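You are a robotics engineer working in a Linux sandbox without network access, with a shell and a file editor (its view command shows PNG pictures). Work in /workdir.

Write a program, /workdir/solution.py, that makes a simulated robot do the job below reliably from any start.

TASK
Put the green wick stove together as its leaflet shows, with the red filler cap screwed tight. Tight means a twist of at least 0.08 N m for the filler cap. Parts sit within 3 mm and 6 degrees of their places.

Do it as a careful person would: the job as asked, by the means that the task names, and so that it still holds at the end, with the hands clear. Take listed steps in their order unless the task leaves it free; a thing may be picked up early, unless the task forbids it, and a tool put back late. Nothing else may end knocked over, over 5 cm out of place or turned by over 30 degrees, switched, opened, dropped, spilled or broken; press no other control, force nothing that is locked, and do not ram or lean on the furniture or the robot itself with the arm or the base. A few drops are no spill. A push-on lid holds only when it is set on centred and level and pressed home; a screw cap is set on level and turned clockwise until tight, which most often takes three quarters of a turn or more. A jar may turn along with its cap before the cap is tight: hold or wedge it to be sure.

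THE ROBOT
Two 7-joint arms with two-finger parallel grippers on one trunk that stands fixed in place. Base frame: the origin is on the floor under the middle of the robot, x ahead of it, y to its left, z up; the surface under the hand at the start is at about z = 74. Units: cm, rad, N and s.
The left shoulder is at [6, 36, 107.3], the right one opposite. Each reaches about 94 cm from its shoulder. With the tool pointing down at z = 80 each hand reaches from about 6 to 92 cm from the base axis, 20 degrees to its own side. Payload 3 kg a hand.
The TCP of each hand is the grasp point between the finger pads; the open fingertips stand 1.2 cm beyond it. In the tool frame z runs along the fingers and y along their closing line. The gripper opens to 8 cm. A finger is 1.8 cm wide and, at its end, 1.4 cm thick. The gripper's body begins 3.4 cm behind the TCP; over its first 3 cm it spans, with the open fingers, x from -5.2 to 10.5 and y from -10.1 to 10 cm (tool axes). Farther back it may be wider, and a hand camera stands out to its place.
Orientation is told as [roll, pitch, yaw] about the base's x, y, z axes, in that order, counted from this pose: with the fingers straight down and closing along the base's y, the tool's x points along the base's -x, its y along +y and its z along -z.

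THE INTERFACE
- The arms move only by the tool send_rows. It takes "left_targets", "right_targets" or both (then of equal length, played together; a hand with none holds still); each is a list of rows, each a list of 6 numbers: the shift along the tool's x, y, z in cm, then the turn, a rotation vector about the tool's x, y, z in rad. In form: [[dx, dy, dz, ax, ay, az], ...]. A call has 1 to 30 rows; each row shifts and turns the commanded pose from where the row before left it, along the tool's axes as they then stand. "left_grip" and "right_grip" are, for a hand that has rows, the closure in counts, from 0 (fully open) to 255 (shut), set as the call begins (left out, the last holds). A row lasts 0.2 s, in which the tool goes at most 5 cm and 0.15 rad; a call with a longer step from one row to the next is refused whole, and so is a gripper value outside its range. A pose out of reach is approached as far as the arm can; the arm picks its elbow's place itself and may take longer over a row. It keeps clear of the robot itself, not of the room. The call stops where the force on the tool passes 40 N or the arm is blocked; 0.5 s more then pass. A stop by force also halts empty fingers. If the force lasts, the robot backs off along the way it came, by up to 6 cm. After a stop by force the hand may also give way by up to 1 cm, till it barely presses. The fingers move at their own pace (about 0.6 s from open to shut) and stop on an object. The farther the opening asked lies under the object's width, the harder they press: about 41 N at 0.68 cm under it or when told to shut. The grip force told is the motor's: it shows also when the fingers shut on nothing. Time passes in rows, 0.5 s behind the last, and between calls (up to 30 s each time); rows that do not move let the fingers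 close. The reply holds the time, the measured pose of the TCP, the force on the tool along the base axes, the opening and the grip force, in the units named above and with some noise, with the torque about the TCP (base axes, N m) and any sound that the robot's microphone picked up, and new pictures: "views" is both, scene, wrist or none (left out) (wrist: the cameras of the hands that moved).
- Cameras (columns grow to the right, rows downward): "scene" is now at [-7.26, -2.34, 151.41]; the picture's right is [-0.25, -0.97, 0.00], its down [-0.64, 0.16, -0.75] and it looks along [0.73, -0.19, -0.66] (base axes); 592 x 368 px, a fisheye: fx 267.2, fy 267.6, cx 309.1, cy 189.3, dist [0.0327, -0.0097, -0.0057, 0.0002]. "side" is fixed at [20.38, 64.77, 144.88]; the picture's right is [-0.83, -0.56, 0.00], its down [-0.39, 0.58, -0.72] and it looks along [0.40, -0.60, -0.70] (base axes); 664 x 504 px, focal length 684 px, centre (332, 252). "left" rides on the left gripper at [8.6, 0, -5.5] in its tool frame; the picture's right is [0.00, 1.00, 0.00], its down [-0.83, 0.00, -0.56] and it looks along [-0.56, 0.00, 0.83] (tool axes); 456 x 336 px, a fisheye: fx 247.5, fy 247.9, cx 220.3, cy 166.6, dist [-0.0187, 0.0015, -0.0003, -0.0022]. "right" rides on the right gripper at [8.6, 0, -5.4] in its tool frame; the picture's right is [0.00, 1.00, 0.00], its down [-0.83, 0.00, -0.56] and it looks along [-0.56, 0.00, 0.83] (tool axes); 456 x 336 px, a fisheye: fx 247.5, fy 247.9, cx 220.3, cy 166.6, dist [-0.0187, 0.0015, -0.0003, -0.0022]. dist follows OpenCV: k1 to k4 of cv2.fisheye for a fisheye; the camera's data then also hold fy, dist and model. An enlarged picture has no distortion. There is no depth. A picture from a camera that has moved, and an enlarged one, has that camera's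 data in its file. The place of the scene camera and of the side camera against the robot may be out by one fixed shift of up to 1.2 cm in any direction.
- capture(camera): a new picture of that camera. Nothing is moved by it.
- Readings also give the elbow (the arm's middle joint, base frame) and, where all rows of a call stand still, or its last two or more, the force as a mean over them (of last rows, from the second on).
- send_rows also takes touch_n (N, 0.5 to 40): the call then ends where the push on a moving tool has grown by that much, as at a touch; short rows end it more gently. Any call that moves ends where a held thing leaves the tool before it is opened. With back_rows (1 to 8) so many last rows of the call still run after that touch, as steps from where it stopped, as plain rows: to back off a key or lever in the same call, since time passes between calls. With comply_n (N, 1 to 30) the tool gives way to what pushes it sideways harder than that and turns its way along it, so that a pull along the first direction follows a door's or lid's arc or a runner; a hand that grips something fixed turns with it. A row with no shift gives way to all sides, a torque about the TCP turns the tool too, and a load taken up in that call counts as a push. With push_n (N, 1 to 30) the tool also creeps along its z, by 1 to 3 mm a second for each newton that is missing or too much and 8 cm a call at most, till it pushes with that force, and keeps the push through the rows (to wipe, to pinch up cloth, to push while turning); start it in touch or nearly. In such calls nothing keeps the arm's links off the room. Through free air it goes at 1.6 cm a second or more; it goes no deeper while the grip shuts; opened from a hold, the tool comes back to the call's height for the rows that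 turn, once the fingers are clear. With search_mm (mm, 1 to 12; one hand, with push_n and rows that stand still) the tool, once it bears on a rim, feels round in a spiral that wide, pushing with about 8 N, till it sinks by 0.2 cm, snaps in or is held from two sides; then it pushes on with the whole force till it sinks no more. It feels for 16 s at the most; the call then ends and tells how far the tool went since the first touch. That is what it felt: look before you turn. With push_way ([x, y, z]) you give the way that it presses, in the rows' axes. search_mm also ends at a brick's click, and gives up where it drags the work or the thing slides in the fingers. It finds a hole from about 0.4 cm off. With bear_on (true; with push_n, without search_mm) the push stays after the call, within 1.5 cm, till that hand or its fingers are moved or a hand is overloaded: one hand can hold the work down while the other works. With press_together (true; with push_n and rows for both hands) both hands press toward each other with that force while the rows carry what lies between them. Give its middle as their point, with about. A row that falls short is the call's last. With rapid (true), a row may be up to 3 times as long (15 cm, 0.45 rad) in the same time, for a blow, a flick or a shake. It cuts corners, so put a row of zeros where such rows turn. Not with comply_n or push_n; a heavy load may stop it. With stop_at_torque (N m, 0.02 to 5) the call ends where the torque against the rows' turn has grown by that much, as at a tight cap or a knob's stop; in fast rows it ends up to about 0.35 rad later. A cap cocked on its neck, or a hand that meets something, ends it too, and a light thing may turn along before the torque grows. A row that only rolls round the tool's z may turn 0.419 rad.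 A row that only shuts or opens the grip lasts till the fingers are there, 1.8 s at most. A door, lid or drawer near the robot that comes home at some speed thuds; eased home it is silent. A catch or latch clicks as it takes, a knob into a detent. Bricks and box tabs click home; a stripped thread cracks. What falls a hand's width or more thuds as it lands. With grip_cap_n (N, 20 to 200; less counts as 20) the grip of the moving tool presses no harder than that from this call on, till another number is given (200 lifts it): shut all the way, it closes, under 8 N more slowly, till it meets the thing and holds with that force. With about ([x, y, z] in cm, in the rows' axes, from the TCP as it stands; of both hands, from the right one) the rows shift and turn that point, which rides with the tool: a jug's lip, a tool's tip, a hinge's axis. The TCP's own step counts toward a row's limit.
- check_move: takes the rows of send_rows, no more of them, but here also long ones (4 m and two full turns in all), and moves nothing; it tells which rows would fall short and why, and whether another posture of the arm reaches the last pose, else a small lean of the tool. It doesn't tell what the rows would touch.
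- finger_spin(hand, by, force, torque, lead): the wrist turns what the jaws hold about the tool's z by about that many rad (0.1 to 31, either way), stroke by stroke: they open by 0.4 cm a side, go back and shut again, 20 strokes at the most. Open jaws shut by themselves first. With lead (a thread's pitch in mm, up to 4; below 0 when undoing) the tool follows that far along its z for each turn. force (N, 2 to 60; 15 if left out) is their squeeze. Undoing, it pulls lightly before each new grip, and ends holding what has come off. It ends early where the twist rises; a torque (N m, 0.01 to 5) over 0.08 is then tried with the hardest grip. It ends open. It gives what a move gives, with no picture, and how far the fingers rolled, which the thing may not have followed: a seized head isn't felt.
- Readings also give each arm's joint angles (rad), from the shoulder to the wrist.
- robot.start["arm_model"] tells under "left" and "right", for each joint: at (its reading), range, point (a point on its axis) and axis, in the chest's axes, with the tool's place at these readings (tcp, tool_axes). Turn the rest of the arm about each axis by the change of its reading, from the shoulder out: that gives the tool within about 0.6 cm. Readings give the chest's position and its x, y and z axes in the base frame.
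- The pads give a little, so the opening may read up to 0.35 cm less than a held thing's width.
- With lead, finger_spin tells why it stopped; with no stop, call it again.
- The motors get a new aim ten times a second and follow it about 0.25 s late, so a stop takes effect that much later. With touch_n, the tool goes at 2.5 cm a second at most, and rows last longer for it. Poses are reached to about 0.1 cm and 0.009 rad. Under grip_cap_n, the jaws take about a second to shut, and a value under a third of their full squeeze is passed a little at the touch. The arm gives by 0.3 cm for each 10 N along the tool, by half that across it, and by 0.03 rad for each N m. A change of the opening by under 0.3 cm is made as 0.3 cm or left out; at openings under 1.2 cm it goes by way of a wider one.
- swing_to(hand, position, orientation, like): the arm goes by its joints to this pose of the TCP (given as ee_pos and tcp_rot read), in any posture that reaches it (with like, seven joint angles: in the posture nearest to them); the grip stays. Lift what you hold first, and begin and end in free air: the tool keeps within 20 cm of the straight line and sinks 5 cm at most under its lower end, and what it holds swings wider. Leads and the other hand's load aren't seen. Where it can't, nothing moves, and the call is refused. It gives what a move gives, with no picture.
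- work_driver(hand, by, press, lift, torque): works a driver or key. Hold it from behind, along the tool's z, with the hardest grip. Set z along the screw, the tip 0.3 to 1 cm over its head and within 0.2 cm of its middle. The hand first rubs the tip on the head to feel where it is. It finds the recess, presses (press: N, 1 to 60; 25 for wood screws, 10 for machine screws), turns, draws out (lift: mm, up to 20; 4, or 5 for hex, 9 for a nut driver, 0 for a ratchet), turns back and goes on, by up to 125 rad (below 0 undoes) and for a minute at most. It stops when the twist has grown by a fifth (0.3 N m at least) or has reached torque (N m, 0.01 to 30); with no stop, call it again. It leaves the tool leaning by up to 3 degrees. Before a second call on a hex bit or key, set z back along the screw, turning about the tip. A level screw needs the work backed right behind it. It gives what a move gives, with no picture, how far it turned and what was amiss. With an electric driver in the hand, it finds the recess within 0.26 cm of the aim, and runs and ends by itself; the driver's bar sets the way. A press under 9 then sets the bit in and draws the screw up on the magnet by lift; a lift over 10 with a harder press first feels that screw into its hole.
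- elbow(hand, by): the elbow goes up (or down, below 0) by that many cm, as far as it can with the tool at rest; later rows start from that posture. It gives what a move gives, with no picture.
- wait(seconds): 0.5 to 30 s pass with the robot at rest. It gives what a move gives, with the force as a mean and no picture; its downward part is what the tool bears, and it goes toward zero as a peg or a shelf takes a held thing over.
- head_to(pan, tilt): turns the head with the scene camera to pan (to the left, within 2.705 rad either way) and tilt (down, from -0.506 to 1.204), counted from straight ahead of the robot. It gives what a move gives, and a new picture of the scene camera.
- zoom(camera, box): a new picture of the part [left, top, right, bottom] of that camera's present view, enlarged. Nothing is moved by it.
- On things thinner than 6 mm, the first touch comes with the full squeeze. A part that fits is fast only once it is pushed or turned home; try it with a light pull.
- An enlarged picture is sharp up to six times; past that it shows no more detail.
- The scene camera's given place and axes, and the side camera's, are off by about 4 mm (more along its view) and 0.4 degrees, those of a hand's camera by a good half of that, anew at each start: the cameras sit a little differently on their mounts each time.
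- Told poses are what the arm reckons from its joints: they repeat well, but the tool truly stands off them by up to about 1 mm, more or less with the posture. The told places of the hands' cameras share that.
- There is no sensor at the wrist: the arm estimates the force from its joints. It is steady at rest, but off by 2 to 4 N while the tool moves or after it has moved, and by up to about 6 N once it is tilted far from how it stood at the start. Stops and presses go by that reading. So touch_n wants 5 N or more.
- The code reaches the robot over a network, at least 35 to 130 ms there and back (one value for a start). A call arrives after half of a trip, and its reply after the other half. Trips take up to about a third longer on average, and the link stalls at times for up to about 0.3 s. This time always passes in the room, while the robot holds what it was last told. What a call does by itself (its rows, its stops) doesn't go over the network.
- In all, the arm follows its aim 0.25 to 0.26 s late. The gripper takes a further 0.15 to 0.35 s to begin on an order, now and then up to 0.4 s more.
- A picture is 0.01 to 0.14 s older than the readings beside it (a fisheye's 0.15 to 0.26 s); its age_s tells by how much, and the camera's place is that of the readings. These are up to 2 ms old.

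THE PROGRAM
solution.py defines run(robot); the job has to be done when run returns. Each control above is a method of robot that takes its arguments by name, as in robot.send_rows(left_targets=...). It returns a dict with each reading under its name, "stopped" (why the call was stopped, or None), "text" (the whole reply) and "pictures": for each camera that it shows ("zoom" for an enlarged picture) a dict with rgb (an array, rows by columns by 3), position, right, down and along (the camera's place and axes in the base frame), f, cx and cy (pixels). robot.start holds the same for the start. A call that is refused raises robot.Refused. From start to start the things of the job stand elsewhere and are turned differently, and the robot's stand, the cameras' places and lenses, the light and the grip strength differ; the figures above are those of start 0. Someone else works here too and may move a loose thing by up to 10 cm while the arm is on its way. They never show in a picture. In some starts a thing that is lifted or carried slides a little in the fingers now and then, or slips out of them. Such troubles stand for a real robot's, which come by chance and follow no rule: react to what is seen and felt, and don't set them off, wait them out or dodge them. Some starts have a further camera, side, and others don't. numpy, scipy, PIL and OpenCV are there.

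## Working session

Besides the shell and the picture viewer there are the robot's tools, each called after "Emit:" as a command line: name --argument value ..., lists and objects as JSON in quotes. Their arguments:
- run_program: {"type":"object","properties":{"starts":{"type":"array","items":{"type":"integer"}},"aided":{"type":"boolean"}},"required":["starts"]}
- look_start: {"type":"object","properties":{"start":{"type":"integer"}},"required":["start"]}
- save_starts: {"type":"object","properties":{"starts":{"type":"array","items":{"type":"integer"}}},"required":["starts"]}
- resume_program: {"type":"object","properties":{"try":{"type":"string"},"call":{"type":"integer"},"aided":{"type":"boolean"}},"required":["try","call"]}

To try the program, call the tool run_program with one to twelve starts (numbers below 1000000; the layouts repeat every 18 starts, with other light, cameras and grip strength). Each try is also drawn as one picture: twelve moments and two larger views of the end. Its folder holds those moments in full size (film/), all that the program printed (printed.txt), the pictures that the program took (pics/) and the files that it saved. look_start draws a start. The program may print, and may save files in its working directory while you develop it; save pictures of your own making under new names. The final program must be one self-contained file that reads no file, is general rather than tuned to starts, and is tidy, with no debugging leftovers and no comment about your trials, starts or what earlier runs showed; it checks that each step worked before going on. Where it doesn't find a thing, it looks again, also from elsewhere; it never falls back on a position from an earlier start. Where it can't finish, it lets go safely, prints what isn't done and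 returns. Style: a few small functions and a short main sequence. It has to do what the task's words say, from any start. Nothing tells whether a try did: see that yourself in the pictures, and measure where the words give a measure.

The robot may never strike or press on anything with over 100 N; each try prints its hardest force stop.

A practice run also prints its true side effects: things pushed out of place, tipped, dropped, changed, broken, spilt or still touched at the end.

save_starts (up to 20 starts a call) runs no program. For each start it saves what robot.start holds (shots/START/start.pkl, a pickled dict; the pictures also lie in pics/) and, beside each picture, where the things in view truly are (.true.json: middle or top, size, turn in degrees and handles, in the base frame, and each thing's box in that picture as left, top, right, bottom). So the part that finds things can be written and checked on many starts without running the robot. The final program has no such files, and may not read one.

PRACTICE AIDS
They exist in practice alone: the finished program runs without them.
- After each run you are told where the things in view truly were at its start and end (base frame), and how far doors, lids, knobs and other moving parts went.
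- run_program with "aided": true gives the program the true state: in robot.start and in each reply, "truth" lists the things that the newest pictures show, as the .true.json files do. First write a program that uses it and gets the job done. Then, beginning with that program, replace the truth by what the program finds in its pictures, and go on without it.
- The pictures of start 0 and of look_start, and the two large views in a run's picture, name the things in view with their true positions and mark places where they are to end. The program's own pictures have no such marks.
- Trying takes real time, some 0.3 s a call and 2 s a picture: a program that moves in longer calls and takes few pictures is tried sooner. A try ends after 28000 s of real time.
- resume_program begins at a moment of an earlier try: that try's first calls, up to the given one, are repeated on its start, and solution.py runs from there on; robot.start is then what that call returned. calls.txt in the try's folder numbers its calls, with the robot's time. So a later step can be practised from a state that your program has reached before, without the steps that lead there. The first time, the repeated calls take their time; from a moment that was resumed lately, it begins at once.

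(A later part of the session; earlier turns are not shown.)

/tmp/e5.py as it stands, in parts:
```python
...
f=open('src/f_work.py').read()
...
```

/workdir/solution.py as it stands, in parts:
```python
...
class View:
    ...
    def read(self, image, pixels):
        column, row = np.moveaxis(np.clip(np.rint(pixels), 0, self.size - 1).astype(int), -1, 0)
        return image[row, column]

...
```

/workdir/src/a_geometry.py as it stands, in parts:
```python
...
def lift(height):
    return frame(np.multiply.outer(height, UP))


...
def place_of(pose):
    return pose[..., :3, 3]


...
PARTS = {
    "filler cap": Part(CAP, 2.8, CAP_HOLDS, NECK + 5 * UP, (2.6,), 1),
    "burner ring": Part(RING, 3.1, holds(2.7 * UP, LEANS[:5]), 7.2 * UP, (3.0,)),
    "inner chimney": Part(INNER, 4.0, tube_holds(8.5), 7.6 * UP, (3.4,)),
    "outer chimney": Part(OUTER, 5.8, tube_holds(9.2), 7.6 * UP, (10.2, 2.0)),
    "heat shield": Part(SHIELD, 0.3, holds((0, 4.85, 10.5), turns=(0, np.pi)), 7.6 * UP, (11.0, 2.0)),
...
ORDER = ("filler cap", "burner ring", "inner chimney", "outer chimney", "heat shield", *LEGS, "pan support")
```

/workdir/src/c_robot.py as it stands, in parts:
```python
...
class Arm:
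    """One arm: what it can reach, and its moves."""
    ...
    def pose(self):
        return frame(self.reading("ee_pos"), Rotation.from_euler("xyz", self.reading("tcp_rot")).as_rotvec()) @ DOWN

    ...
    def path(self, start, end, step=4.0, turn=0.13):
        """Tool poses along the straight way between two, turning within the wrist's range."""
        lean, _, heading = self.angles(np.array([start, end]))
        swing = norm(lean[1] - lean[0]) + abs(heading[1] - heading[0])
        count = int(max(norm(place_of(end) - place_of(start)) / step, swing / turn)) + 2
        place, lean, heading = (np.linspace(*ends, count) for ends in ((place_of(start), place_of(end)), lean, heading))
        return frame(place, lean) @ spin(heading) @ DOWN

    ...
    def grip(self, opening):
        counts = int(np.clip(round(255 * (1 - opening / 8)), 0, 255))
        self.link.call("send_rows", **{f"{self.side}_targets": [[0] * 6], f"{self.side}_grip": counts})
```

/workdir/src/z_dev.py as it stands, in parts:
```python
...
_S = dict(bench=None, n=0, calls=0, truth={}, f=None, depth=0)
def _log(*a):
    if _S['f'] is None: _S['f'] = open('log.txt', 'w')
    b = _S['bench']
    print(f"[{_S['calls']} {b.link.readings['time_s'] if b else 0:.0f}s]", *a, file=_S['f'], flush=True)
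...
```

```bash
cd /workdir && cat > z_drop2.py <<'E'
_drive = Arm.drive
def drive(self, target, step=4.0, **k):
    if 'drops' not in _S:
        _S['rng'] = np.random.default_rng(int(self.link.robot.start['pictures']['scene']['rgb'].sum()) + 2)
        _S['drops'] = list(_S['rng'].choice([n for n in ORDER if n != 'heat shield'], 5, replace=False)) + ['heat shield']; _log('drops', _S['drops'])
        _S['mid'] = _S['rng'].random() < 0.5
    st = [f.name for f in _tb.extract_stack()]
    if self.holding in _S['drops'] and 'travel' in st and ('insert' in st or 'set_down' in st):
        mid = self.holding == 'heat shield' and _S['mid']
        if mid and norm((place_of(target) - place_of(self.pose))[:2]) > 6:
            way = self.path(self.pose, target, 0.5); where = way[int(0.58 * (len(way) - 1))]
        elif not mid:
            where = lift(min(_S['rng'].uniform(0, 10), max(target[2, 3] - self.pose[2, 3], 0))) @ self.pose
        else:
            return _drive(self, target, step, **k)
        _S['drops'].remove(self.holding)
        _drive(self, where, step); self.grip(min(PARTS[self.holding].width + 2, 8)); _log('   test drop', self.holding, place_of(self.pose @ self.held) - place_of(self.source))
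        return 'the held thing left the tool (test)'
    return _drive(self, target, step, **k)
Arm.drive = drive
E
cat z_dev_clean.py z_drop2.py > src/z_dev.py; ./mk.sh
```

```text
ok 0.5 {'filler cap': 79, 'burner ring': 15, 'inner chimney': 79, 'outer chimney': 68, 'heat shield': 54, 'pan support': 20, 'first leg': 65, 'second leg': 65, 'third leg': 65}
```

Emit:
run_program --starts '[1,2,3,5,7,8,9,10,12,14,16,17]' --aided true

```text
start 1: the program ran to its end; ended at 1400 s after 928 calls; force stops 0; side effects: none; picture: runs/041_start1/film.png
truly, at the start (base frame, cm): stove base middle [61.6, -4.6, 79.3], turned -88.0 degrees; burner ring middle [56.7, 11.8, 76.1], turned -88.0 degrees; inner chimney middle [50.9, -24.6, 79.1], turned 32.0 degrees; outer chimney middle [80.8, -22.3, 76.9], turned 86.0 degrees; heat shield middle [65.1, -36.0, 80.1], turned 30.0 degrees; stove leg middle [54.3, -30.8, 82.5], turned -88.0 degrees; stove leg middle [54.5, -36.6, 82.5], turned -88.0 degrees; stove leg middle [54.7, -42.4, 82.5], turned -88.0 degrees; pan support middle [55.1, 32.0, 76.1], turned 17.0 degrees; filler cap middle [74.3, 19.0, 75.3], turned 93.0 degrees; stove parts board middle [61.6, -4.6, 75.8], turned -88.0 degrees; stove leaflet middle [90.7, 17.2, 87.3], turned -81.0 degrees
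truly, at the end (base frame, cm): stove base middle [61.6, -4.6, 79.3], turned -88.0 degrees; burner ring middle [61.6, -4.6, 83.3], turned -84.0 degrees; inner chimney middle [61.6, -4.7, 86.7], turned 33.0 degrees; outer chimney middle [61.6, -4.7, 87.1], turned -31.0 degrees; heat shield middle [61.6, -4.6, 87.7], turned -94.0 degrees; stove leg middle [69.6, -4.4, 87.5], turned 32.0 degrees; stove leg middle [57.3, 2.3, 87.5], turned -73.0 degrees; stove leg middle [57.7, -11.6, 87.5], turned -72.0 degrees; pan support middle [61.1, -3.8, 95.1], turned 32.0 degrees; filler cap middle [54.2, -4.8, 80.8], turned 130.0 degrees
Trouble: the left hand did not get there: the held thing left the tool (test).
Trouble: the right hand did not get there: the held thing left the tool (test).
Trouble: the right hand did not get there: the held thing left the tool (test).
Trouble: the right hand did not get there: the held thing left the tool (test).
Trouble: the right hand did not get there: the held thing left the tool (test).
Trouble: the left hand did not get there: the held thing left the tool (test).
The stove is assembled.

start 2: the program ran to its end; ended at 1136 s after 772 calls; force stops 0; side effects: none; picture: runs/041_start2/film.png
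truly, at the start (base frame, cm): stove base middle [52.6, 5.9, 79.3], turned -90.0 degrees; burner ring middle [48.2, 22.5, 76.1], turned -90.0 degrees; inner chimney middle [51.4, -35.6, 79.1], turned 45.0 degrees; outer chimney middle [50.4, -10.7, 79.5], turned -164.0 degrees; heat shield middle [55.4, -23.7, 80.1], turned 89.0 degrees; stove leg middle [44.5, -20.0, 82.5], turned -90.0 degrees; stove leg middle [44.5, -25.8, 82.5], turned -90.0 degrees; stove leg middle [44.5, -31.6, 82.5], turned -90.0 degrees; pan support middle [53.7, 39.4, 76.1], turned -90.0 degrees; filler cap middle [42.6, 37.2, 75.7], turned -180.0 degrees; stove leaflet middle [80.1, 17.3, 87.3], turned -89.0 degrees; stove parts board middle [52.6, 5.9, 75.8], turned -90.0 degrees; sieve disc middle [64.5, -48.5, 75.0], turned -90.0 degrees; pulp bag middle [78.5, -48.5, 77.2], turned -90.0 degrees
truly, at the end (base frame, cm): stove base middle [52.6, 5.9, 79.3], turned -90.0 degrees; burner ring middle [52.7, 5.9, 83.3], turned -82.0 degrees; inner chimney middle [52.6, 5.9, 86.7], turned 39.0 degrees; outer chimney middle [52.6, 5.9, 87.1], turned -5.0 degrees; heat shield middle [52.6, 6.0, 87.7], turned -5.0 degrees; stove leg middle [60.6, 5.9, 87.5], turned 21.0 degrees; stove leg middle [48.6, 12.9, 87.5], turned 179.0 degrees; stove leg middle [48.6, -1.0, 87.5], turned -82.0 degrees; pan support middle [53.6, 5.9, 95.1], turned -90.0 degrees; filler cap middle [45.2, 6.0, 80.8], turned 148.0 degrees
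Trouble: the left hand did not get there: the held thing left the tool (test).
Trouble: the right hand did not get there: the held thing left the tool (test).
Trouble: the right hand did not get there: the held thing left the tool (test).
Trouble: the right hand did not get there: the held thing left the tool (test).
Trouble: the right hand did not get there: the held thing left the tool (test).
Trouble: the right hand did not get there: the held thing left the tool (test).
The stove is assembled.

start 3: the program ran to its end; ended at 1417 s after 939 calls; force stops 0; side effects: ks top was dropped, not set down; ks outer was dropped, not set down; ks shield was dropped, not set down; picture: runs/041_start3/film.png
truly, at the start (base frame, cm): stove base middle [60.8, -0.9, 79.3], turned -92.0 degrees; burner ring middle [56.9, 15.7, 76.1], turned -92.0 degrees; inner chimney middle [49.8, -17.6, 79.1], turned 23.0 degrees; outer chimney middle [57.2, -38.4, 79.5], turned -93.0 degrees; heat shield middle [69.6, -29.5, 80.1], turned 26.0 degrees; stove leg middle [51.8, -26.6, 82.5], turned -92.0 degrees; stove leg middle [51.6, -32.4, 82.5], turned -92.0 degrees; stove leg middle [51.4, -38.2, 82.5], turned -92.0 degrees; pan support middle [59.0, 36.4, 76.1], turned 165.0 degrees; filler cap middle [66.4, 14.9, 75.7], turned -38.0 degrees; stove parts board middle [60.8, -0.9, 75.8], turned -92.0 degrees; stove leaflet middle [91.2, 13.5, 87.3], turned -82.0 degrees
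truly, at the end (base frame, cm): stove base middle [60.8, -0.9, 79.3], turned -93.0 degrees; burner ring middle [60.8, -0.9, 83.3], turned -88.0 degrees; inner chimney middle [60.8, -0.8, 86.7], turned 127.0 degrees; outer chimney middle [60.8, -0.9, 87.1], turned -179.0 degrees; heat shield middle [60.8, -0.9, 87.7], turned 88.0 degrees; stove leg middle [68.7, -1.2, 87.5], turned 20.0 degrees; stove leg middle [57.0, 6.2, 87.5], turned -76.0 degrees; stove leg middle [56.4, -7.6, 87.5], turned -78.0 degrees; pan support middle [60.3, -1.6, 95.1], turned 147.0 degrees; filler cap middle [53.4, -0.5, 80.8], turned 79.0 degrees
Trouble: the left hand did not get there: stopped in row 4 (left hand): the held thing left the tool; the commanded pose is now the measured one.
Trouble: the right hand did not get there: stopped in row 4 (right hand): the held thing left the tool; the commanded pose is now the measured one.
Trouble: the right hand did not get there: the held thing left the tool (test).
Trouble: the right hand did not get there: the held thing left the tool (test).
Trouble: the right hand did not get there: stopped in row 5 (right hand): the held thing left the tool; the commanded pose is now the measured one.
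Trouble: the right hand did not get there: the held thing left the tool (test).
Trouble: the right hand did not get there: the held thing left the tool (test).
Trouble: the right hand did not get there: the held thing left the tool (test).
Trouble: the left hand did not get there: the held thing left the tool (test).
The stove is assembled.

start 5: the program ran to its end; ended at 1528 s after 953 calls; force stops 0; side effects: none; picture: runs/041_start5/film.png
truly, at the start (base frame, cm): stove base middle [77.6, 1.3, 79.3], turned -92.0 degrees; burner ring middle [73.6, 17.9, 76.1], turned -92.0 degrees; inner chimney middle [71.0, -16.2, 79.1], turned -148.0 degrees; outer chimney middle [82.3, -17.4, 79.5], turned -134.0 degrees; heat shield middle [85.0, -31.4, 80.1], turned 134.0 degrees; stove leg middle [68.8, -24.5, 82.5], turned -92.0 degrees; stove leg middle [68.7, -30.3, 82.5], turned -92.0 degrees; stove leg middle [68.5, -36.1, 82.5], turned -92.0 degrees; pan support middle [75.2, 40.1, 76.1], turned -65.0 degrees; filler cap middle [91.2, 17.8, 75.4], turned -31.0 degrees
truly, at the end (base frame, cm): stove base middle [77.6, 1.3, 79.3], turned -92.0 degrees; burner ring middle [77.6, 1.3, 83.3], turned -81.0 degrees; inner chimney middle [77.6, 1.4, 86.7], turned -80.0 degrees; outer chimney middle [77.7, 1.3, 87.1], turned -68.0 degrees; heat shield middle [77.6, 1.2, 87.7], turned 163.0 degrees; stove leg middle [85.5, 1.1, 87.5], turned 55.0 degrees; stove leg middle [73.8, 8.3, 87.5], turned 30.0 degrees; stove leg middle [73.3, -5.5, 87.5], turned -79.0 degrees; pan support middle [78.5, 1.2, 95.1], turned -92.0 degrees; filler cap middle [70.2, 1.5, 80.8], turned 152.0 degrees
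Trouble: the left hand did not get there: the held thing left the tool (test).
Trouble: the left hand did not get there: the held thing left the tool (test).
Trouble: the right hand did not get there: the held thing left the tool (test).
Trouble: the first leg is not in the fingers as it should be.
Trouble: the right hand did not get there: the held thing left the tool (test).
Trouble: the right hand did not get there: the held thing left the tool (test).
Trouble: the left hand did not get there: the held thing left the tool (test).
The stove is assembled.

start 7: the program ran to its end; ended at 1825 s after 1228 calls; force stops 0; side effects: none; picture: runs/041_start7/film.png
truly, at the start (base frame, cm): stove base middle [46.5, -9.2, 79.3], turned -91.0 degrees; burner ring middle [42.3, 7.4, 76.1], turned -91.0 degrees; inner chimney middle [30.3, -54.9, 76.0], turned 132.0 degrees; outer chimney middle [53.5, -29.9, 79.5], turned 81.0 degrees; heat shield middle [46.2, -41.0, 80.1], turned -17.0 degrees; stove leg middle [38.0, -35.0, 82.5], turned -91.0 degrees; stove leg middle [37.9, -40.8, 82.5], turned -91.0 degrees; stove leg middle [37.8, -46.6, 82.5], turned -91.0 degrees; pan support middle [41.9, 23.9, 76.1], turned -80.0 degrees; filler cap middle [52.3, 5.9, 75.7], turned 31.0 degrees; stove parts board middle [46.5, -9.2, 75.8], turned -91.0 degrees; stove leaflet middle [74.2, 10.6, 87.3], turned -87.0 degrees; sieve disc middle [59.5, -63.5, 75.0], turned -90.0 degrees
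truly, at the end (base frame, cm): stove base middle [46.5, -9.2, 79.3], turned -91.0 degrees; burner ring middle [46.5, -9.2, 83.3], turned -107.0 degrees; inner chimney middle [46.4, -9.3, 86.7], turned 20.0 degrees; outer chimney middle [46.5, -9.1, 87.1], turned 54.0 degrees; heat shield middle [99.9, -42.2, 78.9], turned 2.0 degrees; stove leg middle [38.0, -35.0, 82.5], turned -91.0 degrees; stove leg middle [37.9, -40.8, 82.5], turned -91.0 degrees; stove leg middle [37.7, -46.6, 82.5], turned -91.0 degrees; pan support middle [41.9, 23.9, 76.1], turned -80.0 degrees; filler cap middle [39.1, -9.0, 80.8], turned 133.0 degrees
Trouble: the left hand did not get there: the held thing left the tool (test).
Trouble: the left hand did not get there: the held thing left the tool (test).
Trouble: the right hand did not get there: the held thing left the tool (test).
Trouble: the right hand did not get there: the held thing left the tool (test).
Trouble: the right hand did not get there: the held thing left the tool (test).
Trouble: the heat shield is nowhere to be seen.
Trouble: the heat shield is nowhere to be seen.
Trouble: the heat shield is nowhere to be seen.
Trouble: the heat shield is nowhere to be seen.
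Trouble: the heat shield is nowhere to be seen.
Trouble: the heat shield is nowhere to be seen.
Trouble: the heat shield is nowhere to be seen.
Trouble: the heat shield is nowhere to be seen.
Trouble: the heat shield is nowhere to be seen.
Trouble: the heat shield is nowhere to be seen.
Trouble: the heat shield is nowhere to be seen.
Trouble: the heat shield is nowhere to be seen.
Trouble: the heat shield is nowhere to be seen.
Not done: heat shield, first leg, second leg, third leg, pan support

start 8: the program ran to its end; ended at 1469 s after 964 calls; force stops 0; side effects: none; picture: runs/041_start8/film.png
truly, at the start (base frame, cm): stove base middle [51.4, -1.0, 79.3], turned -89.0 degrees; burner ring middle [46.7, 15.5, 76.1], turned -89.0 degrees; inner chimney middle [34.2, -32.3, 75.9], turned -95.0 degrees; outer chimney middle [65.9, -20.5, 79.1], turned 159.0 degrees; heat shield middle [53.1, -35.9, 80.1], turned -79.0 degrees; stove leg middle [43.7, -27.1, 82.5], turned -89.0 degrees; stove leg middle [43.7, -32.9, 82.5], turned -89.0 degrees; stove leg middle [43.8, -38.7, 82.5], turned -89.0 degrees; pan support middle [54.1, 35.4, 76.1], turned -100.0 degrees; filler cap middle [62.7, 15.3, 75.7], turned 14.0 degrees; stove parts board middle [51.4, -1.0, 75.8], turned -89.0 degrees; sieve disc middle [64.5, -53.5, 75.0], turned -90.0 degrees; stove leaflet middle [83.5, 14.5, 87.3], turned -83.0 degrees; pulp bag middle [78.5, -53.5, 77.2], turned -90.0 degrees; drip pan middle [66.9, -68.5, 75.0], turned -90.0 degrees
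truly, at the end (base frame, cm): stove base middle [51.3, -1.0, 79.3], turned -90.0 degrees; burner ring middle [51.4, -1.0, 83.3], turned -81.0 degrees; inner chimney middle [51.3, -0.9, 86.7], turned 15.0 degrees; outer chimney middle [51.3, -0.9, 87.1], turned 152.0 degrees; heat shield middle [51.3, -0.9, 87.7], turned -76.0 degrees; stove leg middle [59.3, -0.9, 87.5], turned 25.0 degrees; stove leg middle [47.3, 5.9, 87.5], turned 180.0 degrees; stove leg middle [47.3, -7.9, 87.5], turned -75.0 degrees; pan support middle [52.3, -1.0, 95.1], turned -90.0 degrees; filler cap middle [43.9, -1.0, 80.8], turned 107.0 degrees
Trouble: the left hand did not get there: the held thing left the tool (test).
Trouble: the left hand did not get there: the held thing left the tool (test).
Trouble: the outer chimney is no longer where it was.
Trouble: the right hand did not get there: the held thing left the tool (test).
Trouble: the right hand did not get there: the held thing left the tool (test).
Trouble: the right hand did not get there: the held thing left the tool (test).
Trouble: the right hand did not get there: the held thing left the tool (test).
The stove is assembled.

start 9: the program ran to its end; ended at 1253 s after 817 calls; force stops 0; side effects: none; picture: runs/041_start9/film.png
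truly, at the start (base frame, cm): stove base middle [47.9, -4.7, 79.3], turned -90.0 degrees; burner ring middle [43.4, 11.8, 76.1], turned -90.0 degrees; inner chimney middle [40.1, -25.1, 79.1], turned 168.0 degrees; outer chimney middle [59.9, -21.3, 79.5], turned 18.0 degrees; heat shield middle [58.6, -38.5, 80.1], turned -90.0 degrees; stove leg middle [40.0, -30.7, 82.5], turned -90.0 degrees; stove leg middle [40.0, -36.5, 82.5], turned -90.0 degrees; stove leg middle [40.0, -42.3, 82.5], turned -90.0 degrees; pan support middle [51.0, 32.4, 76.1], turned 83.0 degrees; filler cap middle [36.3, 25.3, 75.7], turned 133.0 degrees; stove parts board middle [47.9, -4.7, 75.8], turned -90.0 degrees; sieve disc middle [59.5, -58.5, 75.0], turned -90.0 degrees; stove leaflet middle [76.6, 9.8, 87.3], turned -92.0 degrees; pulp bag middle [73.5, -58.5, 77.2], turned -90.0 degrees
truly, at the end (base frame, cm): stove base middle [47.9, -4.6, 79.3], turned -90.0 degrees; burner ring middle [47.9, -4.6, 83.3], turned -68.0 degrees; inner chimney middle [47.9, -4.7, 86.7], turned 180.0 degrees; outer chimney middle [47.9, -4.5, 87.1], turned 44.0 degrees; heat shield middle [47.9, -4.7, 87.7], turned -56.0 degrees; stove leg middle [55.8, -4.7, 87.5], turned 25.0 degrees; stove leg middle [43.8, 2.3, 87.5], turned -72.0 degrees; stove leg middle [43.8, -11.6, 87.5], turned -71.0 degrees; pan support middle [47.4, -3.9, 95.1], turned 30.0 degrees; filler cap middle [40.5, -4.6, 80.8], turned 156.0 degrees
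Trouble: the left hand did not get there: the held thing left the tool (test).
Trouble: the right hand did not get there: the held thing left the tool (test).
Trouble: the right hand did not get there: stopped in row 3 (right hand): the held thing left the tool; the commanded pose is now the measured one.
Trouble: the right hand did not get there: the held thing left the tool (test).
Trouble: the right hand did not get there: the held thing left the tool (test).
Trouble: the right hand did not get there: the held thing left the tool (test).
Trouble: the left hand did not get there: the held thing left the tool (test).
The stove is assembled.

start 10: the program ran to its end; ended at 1447 s after 967 calls; force stops 0; side effects: none; picture: runs/041_start10/film.png
truly, at the start (base frame, cm): stove base middle [56.5, -4.5, 79.3], turned -90.0 degrees; burner ring middle [52.0, 12.0, 76.1], turned -90.0 degrees; inner chimney middle [38.2, -22.7, 76.0], turned 85.0 degrees; outer chimney middle [55.8, -54.0, 76.8], turned -178.0 degrees; heat shield middle [65.3, -28.8, 80.1], turned 127.0 degrees; stove leg middle [48.5, -30.5, 82.5], turned -90.0 degrees; stove leg middle [48.5, -36.3, 82.5], turned -90.0 degrees; stove leg middle [48.5, -42.1, 82.5], turned -90.0 degrees; pan support middle [55.7, 32.4, 76.1], turned 14.0 degrees; filler cap middle [69.4, 14.6, 75.5], turned -124.0 degrees; stove parts board middle [56.5, -4.5, 75.8], turned -90.0 degrees; stove leaflet middle [87.4, 12.5, 87.3], turned -101.0 degrees; sieve disc middle [69.5, -58.5, 75.0], turned -90.0 degrees
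truly, at the end (base frame, cm): stove base middle [56.4, -4.4, 79.3], turned -90.0 degrees; burner ring middle [56.4, -4.4, 83.3], turned -71.0 degrees; inner chimney middle [56.4, -4.4, 86.7], turned 148.0 degrees; outer chimney middle [56.5, -4.4, 87.1], turned 22.0 degrees; heat shield middle [56.4, -4.5, 87.7], turned 158.0 degrees; stove leg middle [64.3, -4.5, 87.5], turned 145.0 degrees; stove leg middle [52.3, 2.5, 87.5], turned -61.0 degrees; stove leg middle [52.3, -11.4, 87.5], turned -75.0 degrees; pan support middle [55.9, -3.6, 95.1], turned 30.0 degrees; filler cap middle [49.0, -4.4, 80.8], turned 169.0 degrees
Trouble: the left hand did not get there: the held thing left the tool (test).
Trouble: the left hand did not get there: the held thing left the tool (test).
Trouble: the right hand did not get there: the held thing left the tool (test).
Trouble: the right hand did not get there: stopped in row 5 (right hand): the held thing left the tool; the commanded pose is now the measured one.
Trouble: the right hand did not get there: the held thing left the tool (test).
Trouble: the right hand did not get there: the held thing left the tool (test).
Trouble: the left hand did not get there: the held thing left the tool (test).
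The stove is assembled.

start 12: the program ran to its end; ended at 1141 s after 767 calls; force stops 0; side effects: none; picture: runs/041_start12/film.png
truly, at the start (base frame, cm): stove base middle [55.7, -4.6, 79.3], turned -92.0 degrees; burner ring middle [51.7, 12.0, 76.1], turned -92.0 degrees; inner chimney middle [43.0, -20.3, 79.1], turned -1.0 degrees; outer chimney middle [65.9, -24.7, 79.5], turned -148.0 degrees; heat shield middle [62.8, -37.0, 80.1], turned 19.0 degrees; stove leg middle [46.9, -30.3, 82.5], turned -92.0 degrees; stove leg middle [46.8, -36.1, 82.5], turned -92.0 degrees; stove leg middle [46.6, -41.9, 82.5], turned -92.0 degrees; pan support middle [50.3, 34.7, 76.1], turned 31.0 degrees; filler cap middle [66.9, 14.3, 75.7], turned 164.0 degrees; stove parts board middle [55.7, -4.6, 75.8], turned -92.0 degrees; stove leaflet middle [86.8, 13.7, 87.3], turned -95.0 degrees
truly, at the end (base frame, cm): stove base middle [55.7, -4.6, 79.3], turned -92.0 degrees; burner ring middle [55.7, -4.6, 83.3], turned -84.0 degrees; inner chimney middle [55.7, -4.6, 86.7], turned 142.0 degrees; outer chimney middle [55.8, -4.6, 87.1], turned 8.0 degrees; heat shield middle [55.6, -4.5, 87.7], turned -4.0 degrees; stove leg middle [63.7, -4.8, 87.5], turned 24.0 degrees; stove leg middle [51.8, 2.5, 87.5], turned 172.0 degrees; stove leg middle [51.4, -11.4, 87.5], turned -77.0 degrees; pan support middle [55.3, -3.8, 95.1], turned 29.0 degrees; filler cap middle [48.3, -4.4, 80.8], turned 134.0 degrees
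Trouble: the left hand did not get there: the held thing left the tool (test).
Trouble: the left hand did not get there: the held thing left the tool (test).
Trouble: the right hand did not get there: the held thing left the tool (test).
Trouble: the right hand did not get there: the held thing left the tool (test).
Trouble: the right hand did not get there: the held thing left the tool (test).
Trouble: the right hand did not get there: the held thing left the tool (test).
The stove is assembled.

start 14: the program ran to its end; ended at 1144 s after 778 calls; force stops 0; side effects: none; picture: runs/041_start14/film.png
truly, at the start (base frame, cm): stove base middle [45.7, -4.0, 79.3], turned -90.0 degrees; burner ring middle [41.3, 12.5, 76.1], turned -90.0 degrees; inner chimney middle [41.9, -24.9, 79.1], turned -20.0 degrees; outer chimney middle [57.2, -21.9, 79.5], turned -123.0 degrees; heat shield middle [46.3, -38.4, 80.1], turned 26.0 degrees; stove leg middle [37.5, -30.0, 82.5], turned -90.0 degrees; stove leg middle [37.5, -35.8, 82.5], turned -90.0 degrees; stove leg middle [37.4, -41.6, 82.5], turned -90.0 degrees; pan support middle [50.1, 31.6, 76.1], turned -162.0 degrees; filler cap middle [54.4, 14.8, 75.7], turned 156.0 degrees; stove leaflet middle [79.3, 11.3, 87.3], turned -84.0 degrees; sieve disc middle [59.5, -58.5, 75.0], turned -90.0 degrees; stove parts board middle [45.7, -4.0, 75.8], turned -90.0 degrees
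truly, at the end (base frame, cm): stove base middle [45.6, -4.0, 79.3], turned -91.0 degrees; burner ring middle [45.6, -3.9, 83.3], turned -72.0 degrees; inner chimney middle [45.7, -3.9, 86.7], turned -30.0 degrees; outer chimney middle [45.6, -3.9, 87.1], turned -89.0 degrees; heat shield middle [45.7, -4.0, 87.7], turned 50.0 degrees; stove leg middle [53.6, -4.1, 87.5], turned 134.0 degrees; stove leg middle [41.6, 3.0, 87.5], turned -72.0 degrees; stove leg middle [41.5, -10.9, 87.5], turned -62.0 degrees; pan support middle [45.2, -4.7, 95.1], turned 150.0 degrees; filler cap middle [38.2, -3.9, 80.8], turned -130.0 degrees
Trouble: the left hand did not get there: the held thing left the tool (test).
Trouble: the left hand did not get there: the held thing left the tool (test).
Trouble: the right hand did not get there: the held thing left the tool (test).
Trouble: the right hand did not get there: the held thing left the tool (test).
Trouble: the right hand did not get there: the held thing left the tool (test).
Trouble: the left hand did not get there: the held thing left the tool (test).
The stove is assembled.

start 16: the program ran to its end; ended at 1213 s after 846 calls; force stops 0; side effects: none; picture: runs/041_start16/film.png
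truly, at the start (base frame, cm): stove base middle [49.7, 4.1, 79.3], turned -88.0 degrees; burner ring middle [39.5, 22.4, 76.1], turned -169.0 degrees; inner chimney middle [41.9, -38.8, 79.1], turned 117.0 degrees; outer chimney middle [45.8, -14.1, 79.5], turned 77.0 degrees; heat shield middle [52.8, -30.4, 80.1], turned 152.0 degrees; stove leg middle [42.8, -22.2, 82.5], turned -88.0 degrees; stove leg middle [43.0, -28.0, 82.5], turned -88.0 degrees; stove leg middle [43.3, -33.8, 82.5], turned -88.0 degrees; pan support middle [45.4, 40.8, 76.1], turned 168.0 degrees; filler cap middle [57.8, 22.2, 75.7], turned 4.0 degrees; stove leaflet middle [82.2, 21.9, 87.3], turned -106.0 degrees; sieve disc middle [64.5, -48.5, 75.0], turned -90.0 degrees; stove parts board middle [49.7, 4.1, 75.8], turned -88.0 degrees; pulp bag middle [78.5, -48.5, 77.2], turned -90.0 degrees
truly, at the end (base frame, cm): stove base middle [49.6, 4.1, 79.3], turned -88.0 degrees; burner ring middle [49.6, 4.0, 83.3], turned 172.0 degrees; inner chimney middle [49.5, 3.9, 86.7], turned 138.0 degrees; outer chimney middle [49.7, 4.1, 87.1], turned 43.0 degrees; heat shield middle [49.5, 4.0, 87.7], turned 177.0 degrees; stove leg middle [57.6, 4.4, 87.5], turned -57.0 degrees; stove leg middle [45.3, 10.9, 87.5], turned -75.0 degrees; stove leg middle [45.8, -3.0, 87.5], turned -73.0 degrees; pan support middle [49.1, 3.3, 95.1], turned 152.0 degrees; filler cap middle [42.2, 3.8, 80.8], turned 72.0 degrees
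Trouble: the left hand did not get there: the held thing left the tool (test).
Trouble: the burner ring is no longer where it was.
Trouble: the left hand did not get there: stopped in row 4 (left hand): the held thing left the tool; the commanded pose is now the measured one.
Trouble: the right hand did not get there: the held thing left the tool (test).
Trouble: the right hand did not get there: the held thing left the tool (test).
Trouble: the right hand did not get there: the held thing left the tool (test).
Trouble: the right hand did not get there: the held thing left the tool (test).
Trouble: the left hand did not get there: the held thing left the tool (test).
The stove is assembled.

start 17: the program ran to its end; ended at 1358 s after 901 calls; force stops 0; side effects: none; picture: runs/041_start17/film.png
truly, at the start (base frame, cm): stove base middle [56.0, 11.2, 79.3], turned -91.0 degrees; burner ring middle [51.7, 27.7, 76.1], turned -91.0 degrees; inner chimney middle [48.6, -8.7, 79.1], turned -140.0 degrees; outer chimney middle [66.4, -7.3, 79.5], turned -59.0 degrees; heat shield middle [54.6, -25.2, 80.1], turned -5.0 degrees; stove leg middle [47.6, -14.7, 82.5], turned -91.0 degrees; stove leg middle [47.5, -20.5, 82.5], turned -91.0 degrees; stove leg middle [47.4, -26.3, 82.5], turned -91.0 degrees; pan support middle [49.4, 45.1, 76.1], turned 164.0 degrees; filler cap middle [63.8, 33.1, 75.7], turned -11.0 degrees; stove parts board middle [56.0, 11.2, 75.8], turned -91.0 degrees; sieve disc middle [69.5, -43.5, 75.0], turned -90.0 degrees; stove leaflet middle [84.4, 23.6, 87.3], turned -86.0 degrees
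truly, at the end (base frame, cm): stove base middle [55.9, 11.2, 79.3], turned -91.0 degrees; burner ring middle [55.9, 11.1, 83.3], turned -78.0 degrees; inner chimney middle [55.9, 11.2, 86.7], turned -95.0 degrees; outer chimney middle [55.9, 11.3, 87.1], turned -36.0 degrees; heat shield middle [56.0, 11.2, 87.7], turned -93.0 degrees; stove leg middle [52.0, 18.2, 87.5], turned 94.0 degrees; stove leg middle [51.7, 4.4, 87.5], turned -106.0 degrees; stove leg middle [63.9, 11.1, 87.5], turned -7.0 degrees; pan support middle [55.5, 10.5, 95.1], turned 149.0 degrees; filler cap middle [48.5, 11.3, 80.8], turned -19.0 degrees
Trouble: the left hand did not get there: the held thing left the tool (test).
Trouble: the right hand did not get there: the held thing left the tool (test).
Trouble: the heat shield is no longer where it was.
Trouble: the right hand did not get there: the held thing left the tool (test).
Trouble: the right hand did not get there: the held thing left the tool (test).
Trouble: the right hand did not get there: the held thing left the tool (test).
Trouble: the left hand did not get there: the held thing left the tool (test).
Trouble: the left hand did not get there: stopped in row 3 (left hand): the held thing left the tool; the commanded pose is now the measured one.
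The stove is assembled.
```

```bash
cd /workdir; grep -E "plan heat shield .* spot|CRASH|passed its limit|touched something" runs/041_*/log.txt | cut -c1-220; echo; grep -A14 "plan heat shield .* spot" runs/041_*/log.txt | grep -E "examine foot|is_seated|TROUBLE|let_go" | cut -c1-170 | head -30
```

```text
runs/041_start1/log.txt:[474 758s] plan heat shield right spot grip [ 0.   -4.85 10.5 ] 45.0 pick [ 72.46 -30.85  79.8 ] lean 45 heading -73 wound -2.1 place [ 65.67 -30.32  85.4 ] lean 45 heading 150 wound 1.7
runs/041_start2/log.txt:[394 604s] plan heat shield right spot grip [ 0.   -4.85 10.5 ] 45.0 pick [ 62.01 -19.16  79.8 ] lean 45 heading -75 wound -2.4 place [ 56.   -20.09  85.4 ] lean 45 heading 150 wound 1.5
runs/041_start3/log.txt:[454 720s] plan heat shield right spot grip [-0.    4.85 10.5 ] 45.0 pick [ 66.91 -27.94  79.82] lean 45 heading -62 wound -2.0 place [ 70.62 -22.82  85.4 ] lean 45 heading 90 wound 0.6
runs/041_start8/log.txt:[580 918s] plan heat shield left spot grip [ 1.26  4.68 10.5 ] 45.0 pick [ 57.01 -15.1   81.08] lean 47 heading -199 wound -1.9 place [ 53.99 -21.2   85.4 ] lean 45 heading -135 wound -0.7

runs/041_start1/log.txt-[488 782s] examine foot in tool [ 7.03 -5.12  7.62] axis [-0.71  0.02 -0.71] opening 0.38
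runs/041_start1/log.txt-[494 795s] examine foot in tool [ 7.03 -5.1   7.59] axis [-0.71  0.01 -0.71] opening 0.38
runs/041_start1/log.txt-[499 804s] let_go
runs/041_start1/log.txt-[507 814s] is_seated heat shield False [  5.9  -21.93   0.03]
runs/041_start2/log.txt-[408 627s] examine foot in tool [ 7.37 -4.98  7.64] axis [-0.72  0.01 -0.7 ] opening 0.29
runs/041_start2/log.txt-[414 640s] examine foot in tool [ 7.3  -4.72  7.72] axis [-0.71 -0.   -0.7 ] opening 0.29
runs/041_start2/log.txt-[419 648s] let_go
runs/041_start2/log.txt-[427 658s] is_seated heat shield False [  6.02 -21.82   0.04]
runs/041_start3/log.txt-[468 743s] examine foot in tool [7.13 5.04 7.54] axis [-0.7  -0.02 -0.71] opening 0.35
runs/041_start3/log.txt-[469 745s] TROUBLE the right hand did not get there: stopped in row 5 (right hand): the held thing left the tool; the commanded pose is now the me
runs/041_start3/log.txt-[495 781s] is_seated heat shield False [  5.02 -27.49   0.07]
runs/041_start8/log.txt-[594 941s] examine foot in tool [6.94 5.72 7.21] axis [-0.71 -0.08 -0.7 ] opening 0.39
runs/041_start8/log.txt-[599 949s] examine foot in tool [7.13 4.9  7.73] axis [-0.71 -0.   -0.71] opening 0.4
runs/041_start8/log.txt-[604 958s] let_go
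runs/041_start8/log.txt-[616 982s] is_seated heat shield False [  5.94 -23.64   0.11]
```

```bash
cd /workdir && cp z_dev_clean.py src/z_dev.py && ./mk.sh final && rm -rf src_041 && cp -r src src_041 && awk 'length>125{print FILENAME": "FNR": "length}' solution.py; wc -l solution.py; grep -n -i -E "truth|DEV|_log|open\(|pickle|start [0-9]|trial|debug" solution.py; python - <<'E'
import ast,re
src=open('solution.py').read(); t=ast.parse(src)
names=[n.name for n in ast.walk(t) if isinstance(n,(ast.FunctionDef,ast.ClassDef))]+[x.id for n in t.body if isinstance(n,ast.Assign) for x in n.targets if isinstance(x,ast.Name)]
print('used once:',[n for n in names if len(re.findall(r'\b'+n+r'\b',src))<2])
print('longest:',sorted(((n.end_lineno-n.lineno+1,n.name) for n in ast.walk(t) if isinstance(n,ast.FunctionDef)),reverse=True)[:6])
for f in ast.walk(t):
    if isinstance(f,ast.FunctionDef):
        st={n.id for n in ast.walk(f) if isinstance(n,ast.Name) and isinstance(n.ctx,ast.Store)}|{a.arg for a in f.args.args}
        ld={n.id for n in ast.walk(f) if isinstance(n,ast.Name) and isinstance(n.ctx,ast.Load)}
        if st-ld-{'_','self'}: print('unused',f.name,st-ld-{'_','self'})
E
md5sum solution.py
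```

```text
ok 0.6 {'filler cap': 79, 'burner ring': 15, 'inner chimney': 79, 'outer chimney': 68, 'heat shield': 54, 'pan support': 20, 'first leg': 65, 'second leg': 65, 'third leg': 65}
1556 solution.py
used once: []
longest: [(26, 'refine'), (23, 'inspect'), (21, 'pick'), (21, 'insert'), (21, 'hides'), (19, 'travel')]
unused withdraw {'attempt'}
f620f9793047e3123902344ba5feb18f  solution.py
```

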